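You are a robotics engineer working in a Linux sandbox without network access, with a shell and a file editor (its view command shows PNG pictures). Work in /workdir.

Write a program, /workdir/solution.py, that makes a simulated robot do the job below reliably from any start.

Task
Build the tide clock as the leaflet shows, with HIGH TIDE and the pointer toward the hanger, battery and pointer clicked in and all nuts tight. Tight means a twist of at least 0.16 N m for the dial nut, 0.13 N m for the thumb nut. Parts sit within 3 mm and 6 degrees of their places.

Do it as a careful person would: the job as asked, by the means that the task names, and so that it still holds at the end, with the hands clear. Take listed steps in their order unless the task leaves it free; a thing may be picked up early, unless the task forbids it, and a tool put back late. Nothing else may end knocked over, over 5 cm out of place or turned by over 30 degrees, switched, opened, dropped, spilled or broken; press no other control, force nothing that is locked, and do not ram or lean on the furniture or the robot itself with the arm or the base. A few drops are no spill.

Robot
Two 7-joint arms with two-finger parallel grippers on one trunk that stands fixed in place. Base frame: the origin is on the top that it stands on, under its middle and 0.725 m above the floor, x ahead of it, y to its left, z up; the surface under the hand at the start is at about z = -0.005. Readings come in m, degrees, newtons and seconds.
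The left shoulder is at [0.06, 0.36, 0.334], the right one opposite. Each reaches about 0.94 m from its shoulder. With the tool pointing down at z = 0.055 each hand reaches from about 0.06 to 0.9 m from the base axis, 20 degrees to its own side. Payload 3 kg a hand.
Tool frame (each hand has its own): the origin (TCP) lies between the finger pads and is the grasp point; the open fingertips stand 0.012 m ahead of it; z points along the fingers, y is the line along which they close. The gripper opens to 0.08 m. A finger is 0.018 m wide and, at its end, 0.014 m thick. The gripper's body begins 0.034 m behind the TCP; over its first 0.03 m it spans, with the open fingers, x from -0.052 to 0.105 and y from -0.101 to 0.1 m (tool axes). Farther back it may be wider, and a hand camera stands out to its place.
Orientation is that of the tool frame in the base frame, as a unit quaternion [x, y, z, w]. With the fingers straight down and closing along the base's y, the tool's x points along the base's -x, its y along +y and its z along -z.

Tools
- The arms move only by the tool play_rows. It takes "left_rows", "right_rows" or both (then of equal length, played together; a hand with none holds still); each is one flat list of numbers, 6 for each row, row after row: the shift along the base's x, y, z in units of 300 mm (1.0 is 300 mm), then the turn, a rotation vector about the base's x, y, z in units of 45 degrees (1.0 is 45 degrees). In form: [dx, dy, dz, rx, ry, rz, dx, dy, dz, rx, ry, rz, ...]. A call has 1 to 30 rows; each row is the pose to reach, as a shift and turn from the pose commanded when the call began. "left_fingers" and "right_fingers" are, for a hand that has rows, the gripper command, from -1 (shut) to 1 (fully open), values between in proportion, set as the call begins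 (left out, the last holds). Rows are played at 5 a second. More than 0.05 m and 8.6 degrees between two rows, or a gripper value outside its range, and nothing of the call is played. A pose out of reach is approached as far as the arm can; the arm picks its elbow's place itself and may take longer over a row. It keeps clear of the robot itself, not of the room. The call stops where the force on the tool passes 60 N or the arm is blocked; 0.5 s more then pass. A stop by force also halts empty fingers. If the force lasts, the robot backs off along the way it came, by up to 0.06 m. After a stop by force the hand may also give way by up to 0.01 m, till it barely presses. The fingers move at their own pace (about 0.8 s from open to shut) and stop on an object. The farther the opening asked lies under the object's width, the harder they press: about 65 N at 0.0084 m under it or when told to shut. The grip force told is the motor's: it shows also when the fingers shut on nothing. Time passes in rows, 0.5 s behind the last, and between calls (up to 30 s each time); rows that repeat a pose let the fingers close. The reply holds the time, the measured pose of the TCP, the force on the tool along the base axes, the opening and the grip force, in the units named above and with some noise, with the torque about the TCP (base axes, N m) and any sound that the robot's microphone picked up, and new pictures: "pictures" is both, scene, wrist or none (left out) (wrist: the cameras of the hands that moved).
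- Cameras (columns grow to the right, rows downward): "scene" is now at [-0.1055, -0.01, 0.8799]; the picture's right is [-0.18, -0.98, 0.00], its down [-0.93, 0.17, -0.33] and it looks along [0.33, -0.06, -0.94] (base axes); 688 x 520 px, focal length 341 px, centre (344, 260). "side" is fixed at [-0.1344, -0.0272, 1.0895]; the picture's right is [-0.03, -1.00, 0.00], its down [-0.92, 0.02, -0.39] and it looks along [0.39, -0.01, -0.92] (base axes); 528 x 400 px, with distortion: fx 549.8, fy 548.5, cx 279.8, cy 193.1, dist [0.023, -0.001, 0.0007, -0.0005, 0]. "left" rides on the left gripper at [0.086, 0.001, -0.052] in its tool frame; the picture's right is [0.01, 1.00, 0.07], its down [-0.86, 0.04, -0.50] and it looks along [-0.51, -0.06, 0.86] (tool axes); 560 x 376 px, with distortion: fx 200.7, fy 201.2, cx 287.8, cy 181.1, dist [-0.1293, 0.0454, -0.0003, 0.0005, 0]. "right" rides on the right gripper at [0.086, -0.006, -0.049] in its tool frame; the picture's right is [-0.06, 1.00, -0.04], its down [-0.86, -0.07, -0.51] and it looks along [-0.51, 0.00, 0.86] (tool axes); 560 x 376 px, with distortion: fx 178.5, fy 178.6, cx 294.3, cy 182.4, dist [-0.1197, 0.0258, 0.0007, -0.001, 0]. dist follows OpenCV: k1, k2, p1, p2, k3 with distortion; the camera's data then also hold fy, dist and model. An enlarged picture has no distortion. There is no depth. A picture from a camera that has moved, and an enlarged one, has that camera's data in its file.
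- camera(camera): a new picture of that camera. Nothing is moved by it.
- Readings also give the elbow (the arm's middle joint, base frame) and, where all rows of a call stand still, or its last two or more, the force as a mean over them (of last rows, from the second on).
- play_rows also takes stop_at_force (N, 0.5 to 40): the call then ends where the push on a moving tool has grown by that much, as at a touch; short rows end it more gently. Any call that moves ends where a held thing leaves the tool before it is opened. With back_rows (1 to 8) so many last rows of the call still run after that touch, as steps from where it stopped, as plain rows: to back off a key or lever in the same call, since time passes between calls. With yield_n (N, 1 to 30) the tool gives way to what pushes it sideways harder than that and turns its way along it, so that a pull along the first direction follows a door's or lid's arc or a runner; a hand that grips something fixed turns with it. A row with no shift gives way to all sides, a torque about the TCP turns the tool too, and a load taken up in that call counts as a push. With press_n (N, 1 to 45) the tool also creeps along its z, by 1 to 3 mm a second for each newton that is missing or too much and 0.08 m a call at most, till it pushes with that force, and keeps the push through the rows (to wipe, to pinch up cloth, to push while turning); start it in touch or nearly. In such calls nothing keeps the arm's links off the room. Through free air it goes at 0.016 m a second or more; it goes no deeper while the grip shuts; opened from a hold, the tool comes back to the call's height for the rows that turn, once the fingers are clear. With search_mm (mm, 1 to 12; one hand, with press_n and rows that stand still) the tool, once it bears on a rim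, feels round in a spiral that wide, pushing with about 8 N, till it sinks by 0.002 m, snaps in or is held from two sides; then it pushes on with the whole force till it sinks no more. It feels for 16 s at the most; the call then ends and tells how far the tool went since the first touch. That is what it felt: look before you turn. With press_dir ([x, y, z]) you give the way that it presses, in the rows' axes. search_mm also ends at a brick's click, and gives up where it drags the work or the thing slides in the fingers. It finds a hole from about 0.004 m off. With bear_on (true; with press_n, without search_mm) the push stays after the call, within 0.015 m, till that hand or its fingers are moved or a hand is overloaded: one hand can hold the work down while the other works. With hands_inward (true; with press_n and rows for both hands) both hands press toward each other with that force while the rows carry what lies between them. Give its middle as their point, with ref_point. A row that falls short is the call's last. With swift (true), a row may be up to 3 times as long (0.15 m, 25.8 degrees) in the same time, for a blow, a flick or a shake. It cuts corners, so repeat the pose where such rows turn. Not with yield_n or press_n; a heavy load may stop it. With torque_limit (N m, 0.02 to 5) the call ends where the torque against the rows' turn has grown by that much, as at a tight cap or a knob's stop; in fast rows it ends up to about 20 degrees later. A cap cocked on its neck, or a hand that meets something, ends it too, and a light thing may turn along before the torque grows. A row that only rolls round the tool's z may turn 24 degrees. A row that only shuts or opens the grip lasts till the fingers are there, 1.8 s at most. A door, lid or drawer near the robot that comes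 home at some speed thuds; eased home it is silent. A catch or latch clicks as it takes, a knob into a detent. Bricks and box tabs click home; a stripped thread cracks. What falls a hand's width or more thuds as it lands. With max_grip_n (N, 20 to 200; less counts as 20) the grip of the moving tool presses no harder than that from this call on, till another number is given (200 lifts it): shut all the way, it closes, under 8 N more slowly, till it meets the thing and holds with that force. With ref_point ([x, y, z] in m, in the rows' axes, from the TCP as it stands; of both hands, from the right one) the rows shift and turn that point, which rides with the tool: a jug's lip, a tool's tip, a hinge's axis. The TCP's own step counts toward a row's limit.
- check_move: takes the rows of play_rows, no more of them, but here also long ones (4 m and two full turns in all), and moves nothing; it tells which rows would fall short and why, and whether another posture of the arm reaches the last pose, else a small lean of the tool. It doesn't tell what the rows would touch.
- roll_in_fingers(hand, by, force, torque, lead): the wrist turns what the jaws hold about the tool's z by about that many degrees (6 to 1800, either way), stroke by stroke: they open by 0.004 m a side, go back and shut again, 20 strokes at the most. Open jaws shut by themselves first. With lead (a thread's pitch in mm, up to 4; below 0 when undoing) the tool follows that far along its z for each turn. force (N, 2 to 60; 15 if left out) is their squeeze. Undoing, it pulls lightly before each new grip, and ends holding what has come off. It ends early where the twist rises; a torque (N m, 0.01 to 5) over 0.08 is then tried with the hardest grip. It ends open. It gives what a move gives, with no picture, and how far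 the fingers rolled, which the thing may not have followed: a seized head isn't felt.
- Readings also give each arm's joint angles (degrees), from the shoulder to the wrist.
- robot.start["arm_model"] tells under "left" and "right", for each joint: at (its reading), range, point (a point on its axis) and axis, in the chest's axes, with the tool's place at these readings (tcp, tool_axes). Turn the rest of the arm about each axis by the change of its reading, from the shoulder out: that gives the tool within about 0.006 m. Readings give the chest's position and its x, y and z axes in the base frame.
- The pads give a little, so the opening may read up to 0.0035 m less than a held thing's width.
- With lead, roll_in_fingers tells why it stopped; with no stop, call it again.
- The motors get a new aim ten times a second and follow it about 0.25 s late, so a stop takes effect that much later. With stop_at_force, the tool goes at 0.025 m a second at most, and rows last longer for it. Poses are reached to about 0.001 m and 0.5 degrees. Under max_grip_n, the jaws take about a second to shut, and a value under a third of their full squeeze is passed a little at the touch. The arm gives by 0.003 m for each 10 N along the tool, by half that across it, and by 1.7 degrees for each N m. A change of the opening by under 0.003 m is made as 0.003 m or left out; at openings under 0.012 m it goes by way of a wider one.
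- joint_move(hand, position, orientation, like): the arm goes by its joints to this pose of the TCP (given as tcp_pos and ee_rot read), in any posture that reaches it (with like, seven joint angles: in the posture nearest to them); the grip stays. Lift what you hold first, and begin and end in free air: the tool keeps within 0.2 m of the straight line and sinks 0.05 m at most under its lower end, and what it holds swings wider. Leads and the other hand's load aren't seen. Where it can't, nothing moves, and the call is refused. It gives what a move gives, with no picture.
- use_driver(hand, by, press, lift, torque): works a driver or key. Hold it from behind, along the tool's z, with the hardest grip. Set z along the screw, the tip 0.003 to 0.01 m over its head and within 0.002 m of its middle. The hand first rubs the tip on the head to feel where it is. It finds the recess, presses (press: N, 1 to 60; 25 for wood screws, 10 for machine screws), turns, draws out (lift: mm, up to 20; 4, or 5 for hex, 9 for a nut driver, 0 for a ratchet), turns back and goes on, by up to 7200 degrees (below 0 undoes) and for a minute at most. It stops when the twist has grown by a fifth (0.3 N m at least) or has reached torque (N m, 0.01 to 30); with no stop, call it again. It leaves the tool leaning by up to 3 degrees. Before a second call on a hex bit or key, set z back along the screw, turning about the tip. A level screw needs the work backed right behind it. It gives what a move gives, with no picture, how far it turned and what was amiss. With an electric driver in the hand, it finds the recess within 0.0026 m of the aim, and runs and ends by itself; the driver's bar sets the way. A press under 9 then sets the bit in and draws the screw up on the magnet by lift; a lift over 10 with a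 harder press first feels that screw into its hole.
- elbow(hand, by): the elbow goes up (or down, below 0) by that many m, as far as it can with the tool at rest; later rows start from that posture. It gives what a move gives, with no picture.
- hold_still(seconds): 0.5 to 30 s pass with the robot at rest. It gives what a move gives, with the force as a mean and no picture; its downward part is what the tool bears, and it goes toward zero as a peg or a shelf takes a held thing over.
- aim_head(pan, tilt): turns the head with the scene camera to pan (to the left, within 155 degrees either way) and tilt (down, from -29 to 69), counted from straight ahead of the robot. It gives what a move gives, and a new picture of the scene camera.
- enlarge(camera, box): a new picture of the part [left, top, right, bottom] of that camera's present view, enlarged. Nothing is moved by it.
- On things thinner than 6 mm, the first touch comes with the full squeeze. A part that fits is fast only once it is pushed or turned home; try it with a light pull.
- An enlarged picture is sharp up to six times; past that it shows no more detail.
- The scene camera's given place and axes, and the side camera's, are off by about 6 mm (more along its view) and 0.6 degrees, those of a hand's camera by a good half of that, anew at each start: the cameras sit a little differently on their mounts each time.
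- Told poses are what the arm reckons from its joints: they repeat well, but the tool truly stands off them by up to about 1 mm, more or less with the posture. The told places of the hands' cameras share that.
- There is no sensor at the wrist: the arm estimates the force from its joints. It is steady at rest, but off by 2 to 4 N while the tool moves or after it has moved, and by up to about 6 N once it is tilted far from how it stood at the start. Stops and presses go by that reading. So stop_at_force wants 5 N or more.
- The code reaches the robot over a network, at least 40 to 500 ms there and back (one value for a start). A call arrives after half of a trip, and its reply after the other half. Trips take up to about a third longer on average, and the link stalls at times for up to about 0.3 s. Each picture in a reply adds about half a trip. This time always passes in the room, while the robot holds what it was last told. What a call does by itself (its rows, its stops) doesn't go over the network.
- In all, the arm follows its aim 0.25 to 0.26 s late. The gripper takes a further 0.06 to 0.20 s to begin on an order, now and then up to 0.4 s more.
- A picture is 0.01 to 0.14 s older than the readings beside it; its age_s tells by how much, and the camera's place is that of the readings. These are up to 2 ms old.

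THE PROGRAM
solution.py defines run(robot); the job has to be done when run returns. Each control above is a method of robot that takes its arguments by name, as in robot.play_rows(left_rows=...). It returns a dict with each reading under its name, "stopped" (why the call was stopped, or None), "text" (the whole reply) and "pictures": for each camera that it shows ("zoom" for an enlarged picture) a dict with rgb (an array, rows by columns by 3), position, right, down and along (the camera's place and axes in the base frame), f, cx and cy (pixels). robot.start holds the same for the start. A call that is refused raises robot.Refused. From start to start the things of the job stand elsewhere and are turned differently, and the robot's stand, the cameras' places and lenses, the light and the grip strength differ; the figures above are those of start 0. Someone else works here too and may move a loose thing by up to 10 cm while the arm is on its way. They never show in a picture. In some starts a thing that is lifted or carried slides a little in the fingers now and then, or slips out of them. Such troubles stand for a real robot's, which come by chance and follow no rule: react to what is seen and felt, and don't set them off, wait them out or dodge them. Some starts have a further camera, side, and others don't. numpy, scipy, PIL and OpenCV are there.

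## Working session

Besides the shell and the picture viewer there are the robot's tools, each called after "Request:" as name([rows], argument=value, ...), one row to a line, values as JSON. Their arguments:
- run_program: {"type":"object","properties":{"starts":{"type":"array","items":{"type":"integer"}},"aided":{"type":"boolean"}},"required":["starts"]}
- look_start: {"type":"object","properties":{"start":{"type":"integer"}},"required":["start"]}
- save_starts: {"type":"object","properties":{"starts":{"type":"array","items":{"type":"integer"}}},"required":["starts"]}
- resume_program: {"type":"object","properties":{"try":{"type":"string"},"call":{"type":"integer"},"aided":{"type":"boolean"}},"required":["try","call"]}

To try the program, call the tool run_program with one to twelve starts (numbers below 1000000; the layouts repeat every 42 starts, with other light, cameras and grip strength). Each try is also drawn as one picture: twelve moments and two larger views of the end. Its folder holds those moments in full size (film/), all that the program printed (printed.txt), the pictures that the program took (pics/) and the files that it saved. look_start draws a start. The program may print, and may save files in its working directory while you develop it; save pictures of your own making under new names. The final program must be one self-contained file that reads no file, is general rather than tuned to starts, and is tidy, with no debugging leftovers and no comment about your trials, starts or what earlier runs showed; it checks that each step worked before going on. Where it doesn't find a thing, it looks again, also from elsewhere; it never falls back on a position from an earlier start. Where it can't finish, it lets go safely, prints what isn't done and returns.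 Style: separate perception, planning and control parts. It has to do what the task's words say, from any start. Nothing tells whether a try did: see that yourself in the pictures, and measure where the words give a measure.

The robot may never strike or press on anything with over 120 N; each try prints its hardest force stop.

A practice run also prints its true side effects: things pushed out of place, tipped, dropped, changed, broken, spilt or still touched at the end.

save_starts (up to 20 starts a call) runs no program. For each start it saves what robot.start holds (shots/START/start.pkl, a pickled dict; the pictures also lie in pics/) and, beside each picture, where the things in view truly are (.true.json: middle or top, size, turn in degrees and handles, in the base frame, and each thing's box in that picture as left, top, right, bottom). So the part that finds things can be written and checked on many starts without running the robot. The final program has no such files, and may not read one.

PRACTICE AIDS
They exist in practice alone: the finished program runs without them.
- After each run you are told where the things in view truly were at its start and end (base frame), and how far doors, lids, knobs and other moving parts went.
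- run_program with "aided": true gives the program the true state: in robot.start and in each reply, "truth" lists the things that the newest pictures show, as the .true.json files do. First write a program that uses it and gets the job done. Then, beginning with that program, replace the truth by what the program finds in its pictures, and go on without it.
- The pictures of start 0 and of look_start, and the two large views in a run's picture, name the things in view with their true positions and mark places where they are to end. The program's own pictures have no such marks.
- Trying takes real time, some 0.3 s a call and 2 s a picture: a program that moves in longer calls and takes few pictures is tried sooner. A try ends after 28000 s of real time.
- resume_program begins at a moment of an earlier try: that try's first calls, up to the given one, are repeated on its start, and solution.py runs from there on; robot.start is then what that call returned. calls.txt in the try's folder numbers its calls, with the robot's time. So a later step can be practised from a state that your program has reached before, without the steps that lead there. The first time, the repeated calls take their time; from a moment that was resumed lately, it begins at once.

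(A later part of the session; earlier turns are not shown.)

View /tmp/m1.png

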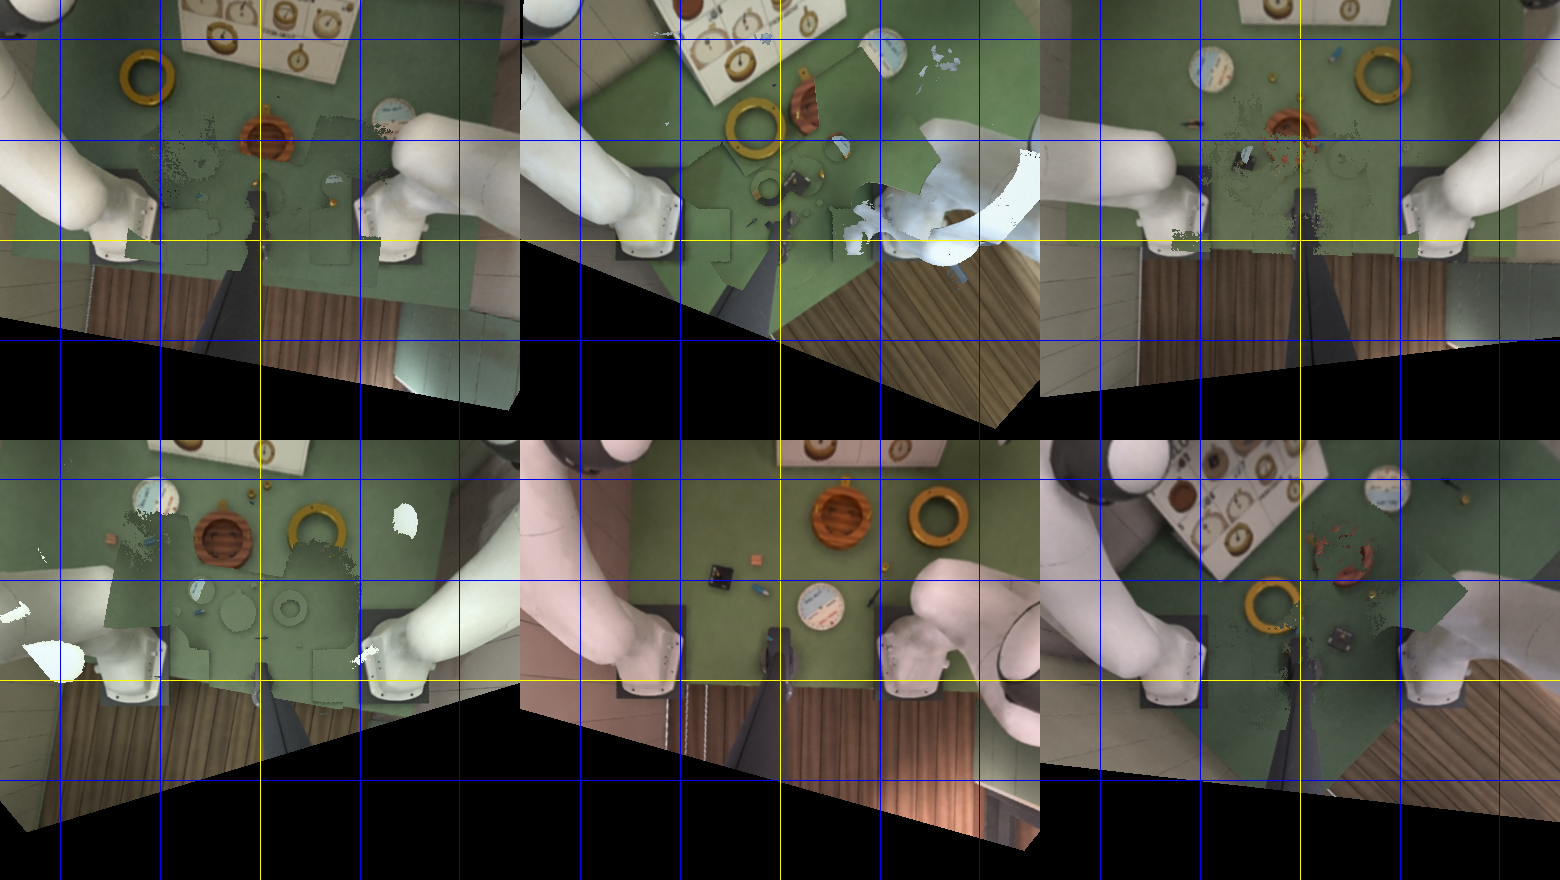

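```bash
cd /workdir && ls && ls runs src dev && wc -l src/* dev/*.py
```

```text
dev
mont.py
pics
runs
shots
solution.py
src
start0
tools_list.py
dev:
__pycache__
base.py
lib.py
meas.py
scales.npy
t1.py
t2.py

runs:
004_start2
005_start2
006_start6
008_start6
009_start2
010_start2
011_start2
012_start2
013_start2
014_start2
015_start2
016_start2

src:
a_head.py
b_shape.py
d_fit.py
  107 src/a_head.py
   80 src/b_shape.py
  180 src/d_fit.py
   79 dev/base.py
   63 dev/lib.py
   17 dev/meas.py
   77 dev/t1.py
   15 dev/t2.py
  618 total
```

```bash
cd /workdir && cat src/a_head.py src/b_shape.py src/d_fit.py
```

```text
"""Builds the tide clock: movement, battery, dial, dial nut, pointer, ring and two thumb nuts.

The file has five parts: geometry, part models, perception, planning, and control with the job.
Lengths are in metres, except in the part models, which are drawn in millimetres at nominal size.
"""
import itertools
import math
from dataclasses import dataclass, field

import cv2
import numpy as np
from scipy.spatial.transform import Rotation

MM = 0.001
HANDS = ("left", "right")
UP = np.array([0.0, 0.0, 1.0])


# ======================================================================================
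# Geometry
# ======================================================================================

def vec(*values):
    return np.array(values, float)


def unit(v):
    return v / np.maximum(np.linalg.norm(v, axis=-1, keepdims=True), 1e-12)


def wrap(angle, period=360.0):
    return (angle + period / 2) % period - period / 2


def turn(rotvec):
    """Rotation matrix of a rotation vector in degrees."""
    return cv2.Rodrigues(np.radians(np.asarray(rotvec, float)))[0]


def turn_between(start, end):
    """Rotation vector in degrees, in base axes, that takes one orientation to another."""
    return Rotation.from_matrix(end @ start.T).as_rotvec(degrees=True)


def heading(angle):
    return vec(math.cos(math.radians(angle)), math.sin(math.radians(angle)), 0)


def bearing(v):
    return math.degrees(math.atan2(v[1], v[0]))


def flat_distance(a, b):
    return math.hypot(a[0] - b[0], a[1] - b[1])


def pointing_down(yaw, pitch=0.0):
    """Tool orientation with its x axis at a heading, then pitched about the closing line."""
    return turn((0, 0, yaw)) @ np.diag([1.0, -1.0, -1.0]) @ turn((0, pitch, 0))


@dataclass
class Pose:
    p: np.ndarray
    R: np.ndarray = field(default_factory=lambda: np.eye(3))

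    @staticmethod
    def upright(p, yaw=0.0):
        return Pose(np.array(p, float), turn((0, 0, yaw)))

    @property
    def yaw(self):
        return bearing(self.R[:, 0])

    @property
    def tilt(self):
        return math.degrees(math.acos(np.clip(self.R[2, 2], -1, 1)))

    def __matmul__(self, other):
        return Pose(self.p + self.R @ other.p, self.R @ other.R)

    def inverse(self):
        return Pose(-self.R.T @ self.p, self.R.T)

    def apply(self, points):
        return np.asarray(points, float) @ self.R.T + self.p

    def local(self, points):
        return (np.asarray(points, float) - self.p) @ self.R

    def shifted(self, offset):
        return Pose(self.p + offset, self.R)

    def raised(self, height):
        return self.shifted(UP * height)

    def at_height(self, z):
        return self.raised(z - self.p[2])

    def nudged(self, step):
        """Shifted by step[:3] and turned about its own origin by step[3:6], in base axes."""
        return Pose(self.p + step[:3], turn(step[3:6]) @ self.R)

    def toward(self, other, share):
        return self.nudged(share * np.r_[other.p - self.p, turn_between(self.R, other.R)])


# ======================================================================================
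# Part models
# ======================================================================================

class Shape:
    """What can be seen of a thing: samples of its edges and round outlines, and the solids hiding them."""

    def __init__(self):
        self.points = np.zeros((0, 3))
        self.tangents = np.zeros((0, 3))
        self.offsets = np.zeros(0)
        self.tags = np.zeros(0, str)
        self.tubes = []
        self.boxes = []

    def _add(self, points, tangents, offset, tag):
        self.points = np.vstack([self.points, points])
        self.tangents = np.vstack([self.tangents, np.broadcast_to(tangents, points.shape)])
        self.offsets = np.r_[self.offsets, np.broadcast_to(offset, len(points))]
        self.tags = np.r_[self.tags, np.broadcast_to(tag, len(points))]
        return self

    def circle(self, radius, z, count, at=(0, 0), tag=""):
        a = (np.arange(count) + 0.5) * 2 * np.pi / count
        points = np.c_[at[0] + radius * np.cos(a), at[1] + radius * np.sin(a), np.full(count, z)]
        return self._add(points, np.c_[-np.sin(a), np.cos(a), np.zeros(count)], 0.0, tag)

    def line(self, a, b, count, offset=0.0, tag=""):
        a, b = vec(*a), vec(*b)
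        return self._add(a + np.outer((np.arange(count) + 0.5) / count, b - a), unit(b - a), offset, tag)

    def rod(self, a, b, radius, count, tag=""):
        """Both flanks of a cylinder, which lie wherever the line of sight grazes it."""
        return self.line(a, b, count, radius, tag).line(a, b, count, -radius, tag)

    def tube(self, inner, outer, low, high, at=(0, 0)):
        self.tubes.append((at[0], at[1], inner, outer, low, high))
        return self

    def box(self, corner, opposite):
        self.boxes.append((np.minimum(corner, opposite), np.maximum(corner, opposite)))
        return self

    def join(self, other, at=(0, 0, 0)):
        x, y, z = at
        self.tubes += [(a + x, b + y, r0, r1, z0 + z, z1 + z) for a, b, r0, r1, z0, z1 in other.tubes]
        self.boxes += [(low + vec(*at), high + vec(*at)) for low, high in other.boxes]
        return self._add(other.points + at, other.tangents, other.offsets, other.tags)

    def outline(self, eye):
        return self.points + unit(np.cross(self.tangents, eye - self.points)) * self.offsets[:, None]

    def contains(self, points):
        inside = np.zeros(points.shape[:-1], bool)
        x, y, z = points[..., 0], points[..., 1], points[..., 2]
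        for a, b, inner, outer, low, high in self.tubes:
            square = (x - a) ** 2 + (y - b) ** 2
            inside |= (square >= inner ** 2) & (square < outer ** 2) & (z > low) & (z < high)
        for low, high in self.boxes:
            inside |= (x > low[0]) & (x < high[0]) & (y > low[1]) & (y < high[1]) & (z > low[2]) & (z < high[2])
        return inside


@dataclass
class Body:
    """A shape at a place in the room; size is its scale against the nominal drawing."""
    shape: Shape
    pose: Pose
    size: float = 1.0

    def to_room(self, points):
        return self.pose.apply(np.asarray(points, float) * (self.size * MM))

    def to_drawing(self, points):
        return self.pose.local(points) / (self.size * MM)

    def nudged(self, step):
        return Body(self.shape, self.pose.nudged(step), self.size + step[6])


# ======================================================================================
# Perception: fitting a model's edges to pictures
# ======================================================================================

SIGHT_STEPS = np.geomspace(0.8 * MM, 90 * MM, 36)


class View:
    """An undistorted picture with its camera; error is the camera's offset from its told place."""

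    def __init__(self, picture, error):
        self.rgb = np.ascontiguousarray(picture["rgb"])
        axes = np.c_[picture["right"], picture["down"], picture["along"]]
        self.told = Pose(vec(*picture["position"]), Rotation.from_matrix(axes).as_matrix())
        self.focal = float(picture["f"])
        self.centre = vec(picture["cx"], picture["cy"]) - 0.5
        self.smooth = cv2.GaussianBlur(self.rgb.astype(np.float32), (0, 0), 0.8)
        self.correct(error)

    def correct(self, error):
        self.pose = self.told @ Pose(error[:3], turn(error[3:]))

    def project(self, points):
        local = self.pose.local(points)
        return local[..., :2] / np.maximum(local[..., 2:], 1e-3) * self.focal + self.centre

    def pixels_per_metre(self, points):
        return self.focal / np.maximum(self.pose.local(points)[..., 2], 1e-3)

    def shows(self, pixels, border=2):
        rows, columns = self.rgb.shape[:2]
        return ((pixels[..., 0] >= border) & (pixels[..., 0] < columns - 1 - border)
                & (pixels[..., 1] >= border) & (pixels[..., 1] < rows - 1 - border))

    def sample(self, pixels):
        grid = pixels.reshape(len(pixels), -1, 2).astype(np.float32)
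        colours = cv2.remap(self.smooth, grid, None, cv2.INTER_LINEAR, borderMode=cv2.BORDER_REPLICATE)
        return colours.reshape(pixels.shape[:-1] + (3,))

    def slide_to_height(self, point, z):
        """The point at height z that appears at the same pixel as the given one."""
        ray = point - self.pose.p
        return self.pose.p + ray * (z - self.pose.p[2]) / ray[2]

    def sees(self, points, bodies):
        """Which points lie in the picture and behind none of the bodies."""
        way = points[:, None] + unit(self.pose.p - points)[:, None] * SIGHT_STEPS[:, None]
        free = self.shows(self.project(points))
        for body in bodies:
            free &= ~body.shape.contains(body.to_drawing(way)).any(axis=1)
        return free


def contrast(before, after):
    """Step between two colours against their brightness; a change of hue counts more than a shadow."""
    step = after - before
    grey = step.mean(axis=-1)
    tint = step - grey[..., None]
    return np.sqrt(grey ** 2 + 2.0 * (tint ** 2).sum(axis=-1)), (before + after).mean(axis=-1) / 2 + 30.0


class Trace:
    """The visible edge samples of a body in one view."""

    def __init__(self, body, view, screens):
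        self.view = view
        drawn = body.shape.outline(body.to_drawing(view.pose.p))
        room = body.to_room(drawn)
        self.index = np.flatnonzero(view.sees(room, [body, *screens]))
        self.drawn, room = drawn[self.index], room[self.index]
        self.pixels = view.project(room)
        ahead = room + body.shape.tangents[self.index] @ body.pose.R.T * 1e-4
        self.along = unit(view.project(ahead) - self.pixels)
        self.across = self.along[:, ::-1] * (1, -1)
        self.density = view.pixels_per_metre(room)

    def shift(self, body):
        """How far each sample moves across its edge, in pixels, with the body at another place."""
        return ((self.view.project(body.to_room(self.drawn)) - self.pixels) * self.across).sum(axis=1)

    def support(self, pixels, width):
        """Mean evidence of edges for each set of sample places in pixels (sets by samples by 2)."""
        def strength(direction):
            step, level = contrast(self.view.sample(pixels - direction * width),
                                   self.view.sample(pixels + direction * width))
            return step / level
        evidence = np.maximum(strength(self.across) - strength(self.along), 0)
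        return (evidence / (evidence + 0.12) * self.view.shows(pixels)).mean(axis=1)

    def nearest_edges(self, reach):
        """Offset in pixels from each sample to its likeliest edge within reach, and the trust in it."""
        spread = np.maximum(reach * self.density, 1.0)[:, None]
        half = int(min(2.5 * spread.max(), 45)) + 3
        steps = np.arange(-half, half + 1)
        line = self.pixels[:, None] + self.across[:, None] * steps[:, None]
        profile = np.mean([self.view.sample(line + self.along[:, None] * k) for k in (-3, -1.5, 0, 1.5, 3)], axis=0)
        slope, level = contrast(profile[:, :-2], profile[:, 2:])
        left, middle, right = slope[:, :-2], slope[:, 1:-1], slope[:, 2:]
        peak = (middle >= left) & (middle > right) & self.view.shows(line[:, 2:-2])
        place = steps[2:-2] + 0.5 * (right - left) / np.maximum(2 * middle - left - right, 1e-6) * peak
        strength = (middle / level[:, 1:-1]) ** 2
        clear = peak * strength / (strength + 0.07 ** 2)
        trust = clear * np.exp(-0.5 * (place / spread) ** 2)
        best = (np.arange(len(trust)), (trust * strength ** 0.15).argmax(axis=1))
        return place[best], trust[best]


@dataclass
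class Fit:
    body: Body
    camera_error: np.ndarray
    tags: np.ndarray
    trust: np.ndarray

    def score(self, tag=None):
        """Share of the visible edge samples (of one tag) that the pictures bear out."""
        trust = self.trust if tag is None else self.trust[self.tags == tag]
        return float(trust.mean()) if len(trust) > 3 else 0.0


def search(body, view, span, turns=(0,), screens=(), cells=10):
    """The place within span in the level plane, and among some turns, where most edges are met."""
    ticks = np.linspace(-span, span, 2 * cells + 1)
    shifts = np.array([(x, y, 0) for x in ticks for y in ticks])
    best, found = -1.0, body
    for angle in turns:
        turned = body.nudged(vec(0, 0, 0, 0, 0, angle, 0))
        trace = Trace(turned, view, screens)
        if len(trace.index) < 8:
            continue
        width = max(1.5, 0.8 * span / cells * trace.density.mean())
        support = trace.support(view.project(turned.to_room(trace.drawn) + shifts[:, None]), width)
        if support.max() > best:
            best, found = support.max(), turned.nudged(np.r_[shifts[support.argmax()], 0, 0, 0, 0])
    return found


def freedom(xy=0.01, z=0.0, tilt=0.0, yaw=0.0, size=0.0):
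    """How far a fit may take a body from the guess (standard deviations)."""
    return vec(xy, xy, z, tilt, tilt, yaw, size)


def fit(body, views, free, screens=(), reach=(1.5, 0.8, 0.4, 0.25), camera=None):
    """Moves a body until its edges lie on those of the views.

    camera, as (error, freedom), lets the error shared by the views be solved along with it.
    """
    error, camera_free = camera or (np.zeros(6), np.zeros(6))
    sigma = np.r_[free, camera_free]
    active = np.flatnonzero(sigma)
    state = np.zeros(13)

    def placed(at):
        if camera:
            for view in views:
                view.correct(error + at[7:])
        return body.nudged(at)

    for radius in np.repeat(reach, 2) * MM:
        now = placed(state)
        traces = [t for t in (Trace(now, view, screens) for view in views) if len(t.index)]
        if not traces:
            return Fit(now, error, np.zeros(0, str), np.zeros(0))
        offset, trust = map(np.concatenate, zip(*(t.nearest_edges(radius) for t in traces)))
        noise = np.concatenate([np.maximum(radius * t.density, 1.0) for t in traces])
        slopes = []
        for k in active:
            probe = placed(state + np.eye(13)[k] * sigma[k] * 0.01)
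            slopes.append(np.concatenate([t.shift(probe) for t in traces]) / 0.01)
        slopes = np.array(slopes).T
        step = np.zeros(len(active))
        for _ in range(4):
            weight = trust / (noise ** 2 + 4 * (offset - slopes @ step) ** 2)
            step = np.linalg.solve(slopes.T @ (slopes * weight[:, None]) + np.eye(len(active)),
                                   slopes.T @ (weight * offset) - state[active] / sigma[active])
        state[active] += step * sigma[active]
    tags = np.concatenate([body.shape.tags[t.index] for t in traces])
    return Fit(placed(state), error + state[7:], tags, trust)
```

```bash
cd /workdir && cat dev/base.py dev/lib.py dev/t1.py tools_list.py
```

```text
import numpy as np, math, time, os, pickle
from scipy.spatial.transform import Rotation as Rot
def down(yaw):
    # tool pointing down, its x axis at heading yaw (deg)
    c,s=math.cos(math.radians(yaw)),math.sin(math.radians(yaw))
    return np.array([[c,s,0],[s,-c,0],[0,0,-1.0]])
def proj(p,pic):
    d=np.atleast_2d(p)-pic['position']
    x=d@pic['right']/(d@pic['along']); y=d@pic['down']/(d@pic['along'])
    if 'dist' in pic:
        k1,k2,p1,p2,k3=pic['dist']; r=x*x+y*y; g=1+k1*r+k2*r*r+k3*r**3
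        x,y=x*g+2*p1*x*y+p2*(r+2*x*x), y*g+p1*(r+2*y*y)+2*p2*x*y
    return np.stack([pic['cx']+pic['f']*x,pic['cy']+pic.get('fy',pic['f'])*y],-1)
class Dev:
    def __init__(s,robot):
        s.r=robot; s.last=robot.start; s.cmd={}
        for h in('left','right'): s.sync(h)
        s.T={}
        s.note(robot.start)
    def note(s,o):
        s.last=o if "left_tcp_pos" in o else s.last
        for t in o.get('truth') or []:
            if t['name']=='thumb nut': continue
            s.T[t['name']]=t
        n=[t for t in o.get('truth') or [] if t['name']=='thumb nut']
        if len(n)==2: s.T['thumb0'],s.T['thumb1']=n
        return o
    def pose(s,h): return np.array(s.last[h+'_tcp_pos']),Rot.from_quat(s.last[h+'_ee_rot']).as_matrix()
    def sync(s,h): s.cmd[h]=s.pose(h)
    def brief(s,h,tag=''):
        o=s.last
        extra=[l for l in o['text'].split('\n') if not l.startswith(('left_','right_','chest','head','clock','left joints','right joints'))]
        print(tag,'t%.1f'%o['clock'],h,o[h+'_tcp_pos'],'F',o[h+'_ft_force'],'T',o[h+'_ft_torque'],'w',o[h+'_grip_width'],o[h+'_grasp_force'],' | '.join(extra).replace("the force on the tool changed by as much as was asked; the commanded pose now lies on the row's line, as far along as the tool got",'FORCE'))
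    def move(s,h,p=None,R=None,step=0.04,turn=8,hold=0,fingers=None,tag='',**kw):
        p0,R0=s.cmd[h]
        p=p0 if p is None else np.array(p,float); R=R0 if R is None else R
        rv=Rot.from_matrix(R@R0.T).as_rotvec(degrees=True)
        n=max(1,math.ceil(np.linalg.norm(p-p0)/step),math.ceil(np.linalg.norm(rv)/turn))
        if n+hold>30:
            s.move(h,(p+p0)/2,Rot.from_rotvec(rv/2,degrees=True).as_matrix()@R0,step,turn,0,fingers)
            return s.move(h,p,R,step,turn,hold,fingers,tag,**kw)
        rows=[]
        for i in list(range(1,n+1))+[n]*hold:
            rows+=[float(v) for v in list((p-p0)*i/n/0.3)+list(rv*i/n/45)]
        kw[h+'_rows']=rows
        if fingers is not None: kw[h+'_fingers']=float(np.clip(fingers/0.04-1,-1,1))
        o=s.note(s.r.play_rows(**kw))
        s.cmd[h]=(p,R)
        if o['stopped'] or 'press_n' in kw or 'yield_n' in kw or np.linalg.norm(s.pose(h)[0]-p)>0.004: s.sync(h)
        s.brief(h,tag)
        return o
    def rel(s,h,d,**kw): return s.move(h,s.cmd[h][0]+np.array(d),**kw)
    def jm(s,h,p,R,**kw):
        o=s.note(s.r.joint_move(hand=h,position=[float(v) for v in p],orientation=[float(v) for v in Rot.from_matrix(R).as_quat()],**kw))
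        s.cmd[h]=(np.array(p,float),R); s.brief(h,'jm'); return o
    def zoom(s,cam,p,rad,pic=None):
        if pic is None: pic=s.r.camera(camera=cam)['pictures'][cam]
        u,v=proj(np.array(p),pic)[0]; H,W=pic['rgb'].shape[:2]
        r=max(H/12,pic['f']*rad/((np.array(p)-pic['position'])@pic['along']))
        b=[u-r*W/H,v-r,u+r*W/H,v+r]
        b=[int(max(0,b[0])),int(max(0,b[1])),int(min(W,b[2])),int(min(H,b[3]))]
        return s.r.enlarge(camera=cam,box=b)['pictures']['zoom']
    def look(s,h,p,yaw,dist,pitch=0):
        # camera axis through p; pitch tips the tool about its y
        R=down(yaw)@Rot.from_euler('y',pitch,degrees=True).as_matrix()
        cam=np.array(p)-R@np.array([-0.51,0,0.86])*dist
        return cam-R@np.array([0.086,0,-0.05]),R
    def truth(s,cam='scene',names=()):
        o=s.note(s.r.camera(camera=cam))
        for t in o['truth']:
            if any(n in t['name'] for n in names): print('   TRUE',t['name'],t['centre'],t['yaw'],t['tilt'],t['foot_top_z'])
        return o
    def tipzoom(s,h): return s.r.enlarge(camera=h,box=[195,190,385,318])
    def touch(s,h,dz,f=6,step=0.002,**kw):
        return s.rel(h,[0,0,-dz],step=step,stop_at_force=f,tag='touch',**kw)
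    def grip(s,h,w,hold=4,**kw): return s.move(h,fingers=w,hold=hold,tag='grip',**kw)
def u(a): return np.array([math.cos(math.radians(a)),math.sin(math.radians(a)),0])
def Z(z): return np.array([0,0,z])
def at(p,z): return np.array([p[0],p[1],z])
import glob,json,sys,os
_src=''.join(open(f).read() for f in sorted(glob.glob('/workdir/src/*.py')))
open('/tmp/_all.py','w').write(_src)
exec(compile(_src,'/tmp/_all.py','exec'))
from PIL import Image
np.set_printoptions(precision=4,suppress=True,linewidth=160)
def loadpic(f):
    p=json.load(open(f.replace('.png','.json'))); p['rgb']=np.array(Image.open(f).convert('RGB')); return p
def LV(run,n,err=np.zeros(6)):
    return View(loadpic(glob.glob(f'/workdir/runs/{run:03d}_*/pics/{n:03d}_zoom.png')[0]),err)
def overlay(body,view,screens=(),k=2,reach=0.3,crop=True):
    im=cv2.resize(view.rgb,None,fx=k,fy=k,interpolation=cv2.INTER_CUBIC)
    P=[]
    for b in (body if isinstance(body,list) else [body]):
        t=Trace(b,view,screens)
        if not len(t.index): continue
        o,w=t.nearest_edges(reach*MM)
        for p,q in zip(t.pixels,w):
            c=((p+0.5)*k-0.5); P.append(c)
            cv2.circle(im,(int(c[0]*16),int(c[1]*16)),20,(0,255,0) if q>0.4 else (255,0,255),-1,cv2.LINE_AA,4)
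    if crop and P:
        P=np.array(P);a=np.maximum(P.min(0)-30,0).astype(int);b=(P.max(0)+30).astype(int)
        im=im[a[1]:b[1],a[0]:b[0]]
    return im
def sheet(ims,out='/tmp/m1.png',cols=3,cell=(560,420),labels=None):
    rows=(len(ims)+cols-1)//cols
    M=np.zeros((rows*cell[1],cols*cell[0],3),np.uint8)
    for i,im in enumerate(ims):
        f=min(cell[0]/im.shape[1],cell[1]/im.shape[0]); im=cv2.resize(im,(int(im.shape[1]*f),int(im.shape[0]*f)),interpolation=cv2.INTER_AREA if f<1 else cv2.INTER_CUBIC)
        if labels: cv2.putText(im,str(labels[i]),(3,14),0,0.5,(255,255,0),1,cv2.LINE_AA)
        y,x=(i//cols)*cell[1],(i%cols)*cell[0]; M[y:y+im.shape[0],x:x+im.shape[1]]=im
    Image.fromarray(M).save(out)
def refine_shape(make,params,sets,fixed=(),reach=(0.8,0.5,0.4,0.3,0.3),free=freedom(0.01,0.003,0,5),prior=1.0):
    """sets: list of [body, views, screens]; solves the drawing's dimensions together with the poses"""
    from scipy.optimize import least_squares
    names=[k for k in params if k not in fixed]; params=dict(params); p0=dict(params)
    act=np.flatnonzero(free)
    for r in reach:
        sh=make(**params); obs=[]
        for i,S in enumerate(sets):
            S[0]=Body(sh,S[0].pose,S[0].size)
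            for v in S[1]:
                t=Trace(S[0],v,S[2] if len(S)>2 else ())
                if not len(t.index): continue
                o,w=t.nearest_edges(r*MM); obs.append((i,t,o,w))
        def unpack(x):
            P=dict(params); P.update({k:params[k]+x[j] for j,k in enumerate(names)})
            sh=make(**P); B=[]
            for i,S in enumerate(sets):
                st=np.zeros(7); st[act]=x[len(names)+i*len(act):][:len(act)]*free[act]*0.1
                B.append(Body(sh,S[0].pose,S[0].size).nudged(st))
            return P,B
        def res(x):
            P,B=unpack(x); out=[np.array([(P[k]-p0[k])/prior for k in names]),x[len(names):]*0.1]
            for i,t,o,w in obs:
                b=B[i]; px=t.view.project(b.to_room(b.shape.outline(b.to_drawing(t.view.pose.p))[t.index]))
                out.append((((px-t.pixels)*t.across).sum(1)-o)*np.sqrt(w))
            return np.concatenate(out)
        sol=least_squares(res,np.zeros(len(names)+len(sets)*len(act)),loss='soft_l1',f_scale=0.5,max_nfev=8,diff_step=None)
        params,B=unpack(sol.x)
        for S,b in zip(sets,B): S[0]=b
    print({k:round(float(v),2) for k,v in params.items()},'trust %.2f'%np.concatenate([o[3] for o in obs]).mean(),'rms %.2f'%np.sqrt(np.mean(sol.fun**2)))
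    return params
from lib import *
def case(R=80,ri=55.8,h=33,ch=2,fl=6,sx=69,sr=2.9,st=66,hw=12,hl=122,ht=6,hy=110,hr=3.6,bi=30,bo=33,bt=11,be=17,by=-4):
    s=Shape().tube(ri,R-ch,0,h).tube(ri,R,0,h-ch).tube(0,R,0,fl)
    s.circle(R,h-ch,72).circle(ri,h,72)
    s.circle(hr,ht,12,(0,hy)).line((-hw+1,hl,ht),(hw-1,hl,ht),6)
    for a in(-1,1):
        s.rod((a*sx,0,h+3),(a*sx,0,st-3),sr,12,'stud').tube(0,sr-0.3,h,st,(a*sx,0)).circle(sr-0.6,st,8,(a*sx,0))
        s.line((a*hw,R+2,ht),(a*hw,hl-1,ht),12)
        for b in(-1,1):
            for e in(bi,bo):
              for z in (fl,bt):
                s.line((a*be,by+b*e,z),(a*(bi-1),by+b*e,z),3,tag='br').line((a*e,by+b*be,z),(a*e,by+b*(bi-1),z),3,tag='br')
            s.box((a*(be-1),by+b*bi,fl),(a*bo,by+b*bo,bt)).box((a*bi,by+b*(be-1),fl),(a*bo,by+b*bo,bt))
    return s
def ring(R=79,h=19,co=1.5,ri=55,ci=2,hx=69,hr=3.1,zo=17,zi=17):
    s=Shape().tube(ri+ci,R-co,0,h).tube(ri,R,0,min(zo,zi))
    s.circle(R,zo,72).circle(R-co,h,36).circle(ri,zi,72).circle(ri+ci,h,36).circle(R,0,36)
    for a in(-1,1): s.circle(hr,h,16,(a*hx,0))
    return s
def dial(R=63,ri=60,h=12,f=3,hr=4.3):
    s=Shape().tube(ri,R,0,h).tube(hr,R,0,f)
    s.circle(R,h,72).circle(ri,h,72).circle(R,0,36).circle(hr,f,16)
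    for a in(-1,1): s.line((a*7,0,f),(a*46,0,f),14)
    return s
def nut(R=9.5,h=13,hr=3,rt=9.2,zt=12.7):
    return Shape().tube(hr,R-0.5,0,h-0.5).circle(rt,zt,36).circle(hr,h,24).rod((0,0,1),(0,0,h-2),R,8).circle(R,0.3,24)
def pointer(R=6.3,zc=9,bw=3.2,zb=3,tip=52,tail=18,sh=36,tw=4,tn=2.8,z0=1):
    s=Shape().tube(0,R-.3,0,zc+1).tube(0,4,0,12.5).rod((0,0,1),(0,0,zc-1),R,8).circle(R,zc,32).box((-bw+.3,-tail+.3,z0),(bw-.3,sh,zb))
    for z in (z0,zb):
      s.line((-3,-tail,z),(3,-tail,z),4)
      for a in(-1,1): s.line((a*bw,8,z),(a*bw,sh,z),12).line((a*bw,sh,z),(0,tip,z),8).line((a*tn,-7,z),(a*tw,-tail,z),6)
    return s
def movement(w=28.7,by=-4,h=9.5,br=8,bh=25,tr=3.8,th=38,pr=1.9,ph=48,cx0=26,cx1=28,cy0=-28,cy1=-16,ch=21,kx0=13,kx1=19,kh=17,ky=-22,k0=7.3,k1=10):
    s=Shape().box((-w+.3,by-w+.3,0),(w-.3,by+w-.3,h)).tube(0,br-.2,0,bh).tube(0,tr-.3,0,th).tube(0,pr-.2,0,ph)
    s.rod((0,0,h+1),(0,0,bh),br,6).circle(br,bh,24).rod((0,0,bh+1),(0,0,th-1),tr,8).circle(tr,bh,16).rod((0,0,th+1),(0,0,ph-1),pr,6).circle(pr-.6,ph,8).circle(tr,th-1,12)
    for a in(-1,1):
        for z in(0.5,h): s.line((a*w,by-w+2,z),(a*w,by+w-2,z),14).line((-w+2,by+a*w,z),(w-2,by+a*w,z),14)
        s.box((a*cx0,cy0,h),(a*cx1,cy1,ch))
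        for x in(cx0,cx1): s.line((a*x,cy0+1,ch),(a*x,cy1-1,ch),6)
        for y in(cy0,cy1):
            s.line((a*(cx0+.5),y,ch),(a*(cx1-.5),y,ch),2)
            for x in(cx0,cx1): s.line((a*x,y,h+1),(a*x,y,ch-1),4)
        for b in(-1,1):
            s.box((a*kx0,ky+b*k0,h),(a*kx1,ky+b*k1,kh))
            for k in(k0,k1):
                s.line((a*(kx0+.5),ky+b*k,kh),(a*(kx1-.5),ky+b*k,kh),3)
                for x in(kx0,kx1): s.line((a*x,ky+b*k,h+1),(a*x,ky+b*k,kh-1),3)
    return s
import inspect
defaults=lambda f:{k:v.default for k,v in inspect.signature(f).parameters.items()}
CAM=vec(.003,.003,.004,.4,.4,.4)
if __name__=='__main__':
    V=[LV(6,n) for n in(4,7,10,12)]
    b=Body(case(),Pose.upright((0.3435,0.1085,-0.008),-89),0.9993)
    F=fit(b,V,freedom(0.01,0.003,0,3),reach=(4,3,2,1.5,1,0.6,0.4),camera=(vec(0,0,-.003,0,0,0),CAM))
    P=defaults(case)
    for it in range(3):
        S=[[F.body,V]]
        P=refine_shape(case,P,S,fixed=('be','h','R','fl'),free=freedom(0.01,0.003,0,3),reach=(0.8,0.5),prior=3)
        F=fit(S[0][0],V,freedom(0.01,0.003,0,3),reach=(1,0.6,0.4),camera=(F.camera_error,CAM))
        print(F.body.pose.p,F.body.pose.yaw,F.body.size,F.camera_error,F.score())
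    ims=[overlay(F.body,V[2])]; E=F.camera_error; z=F.body.pose.p[2]
    def do(make,ns,xy,yaw,E,P=None,cal=False,fixed=(),show=(-1,)):
        V=[LV(6,n,E) for n in ns]; P=P or defaults(make)
        b=Body(make(**P),Pose.upright((*xy,z),yaw),1.0)
        if not cal: b=search(b,V[0],0.004)
        for it in range(3):
            G=fit(b,V,freedom(0.01,0,0,3),reach=(3,2,1,0.6,0.4)[(0 if cal and not it else 2):],camera=(E,CAM*0.7) if cal else None); E=G.camera_error if cal else E
            S=[[G.body,V]]; P=refine_shape(make,P,S,fixed=fixed,free=freedom(0.01,0,0,3),reach=(0.6,0.4,0.3),prior=1); b=S[0][0]
        print(make.__name__,b.pose.p,b.pose.yaw,E); ims.extend(overlay(b,V[k],k=3) for k in show); return E
    do(ring,(14,17),(.365,-.148),-168,E)
    do(pointer,(19,22,24),(.221,-.019),1,E,show=(0,2))
    do(nut,(27,29),(.181,-.193),0,E,dict(R=8.2,h=8.7,hr=4,rt=7.3,zt=8.7))
    do(nut,(32,34),(.503,-.013),0,E)
    EL=do(dial,(38,40),(.462,.293),159,np.zeros(6),cal=True,fixed=('R',))
    do(movement,(50,52,55),(.2205,.441),-120,EL,cal=True,show=(0,2),fixed=('ph',))
    sheet(ims,cols=3,cell=(600,440))
import json,glob,pickle,sys
import numpy as np
def truth(s):
    th={}
    for f in sorted(glob.glob(f'shots/{s}/pics/*.true.json')):
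        for t in json.load(open(f))['things']:
            th[(t['name'],tuple(t['centre']))]=t
    return list(th.values())
if __name__=='__main__':
  for s in range(42):
    T=truth(s)
    st=pickle.load(open(f'shots/{s}/start.pkl','rb'))
    g=lambda n:[t for t in T if n in t['name']]
    c=g('case')[0]; z=c['foot_top_z'][0]
    f=lambda n:' '.join('(%.2f %.2f%s)'%(*t['centre'][:2],'' if abs(t['foot_top_z'][0]-z)<0.0026 else ' ^%d y%d'%(round(1000*(t['foot_top_z'][0]-z)),t['yaw']))+('T%d'%t['tilt'] if t['tilt'] and n!='batt' else '') for t in g(n))
    print(s,len(st['pictures']),'z%.3f D%.3f y%d'%(z,c['size'][0],c['yaw']),'C',f('case'),'M',f('move'),'B',f('batt'),'D',f('tide dial'),'n',f('dial nut'),'P',f('pointer'),'R',f('ring'),'T',f('thumb'),'L',f('leaf'), [t['name'] for t in T if not any(k in t['name'] for k in['case','move','batt','dial','point','ring','thumb','leaf'])] or '')
```

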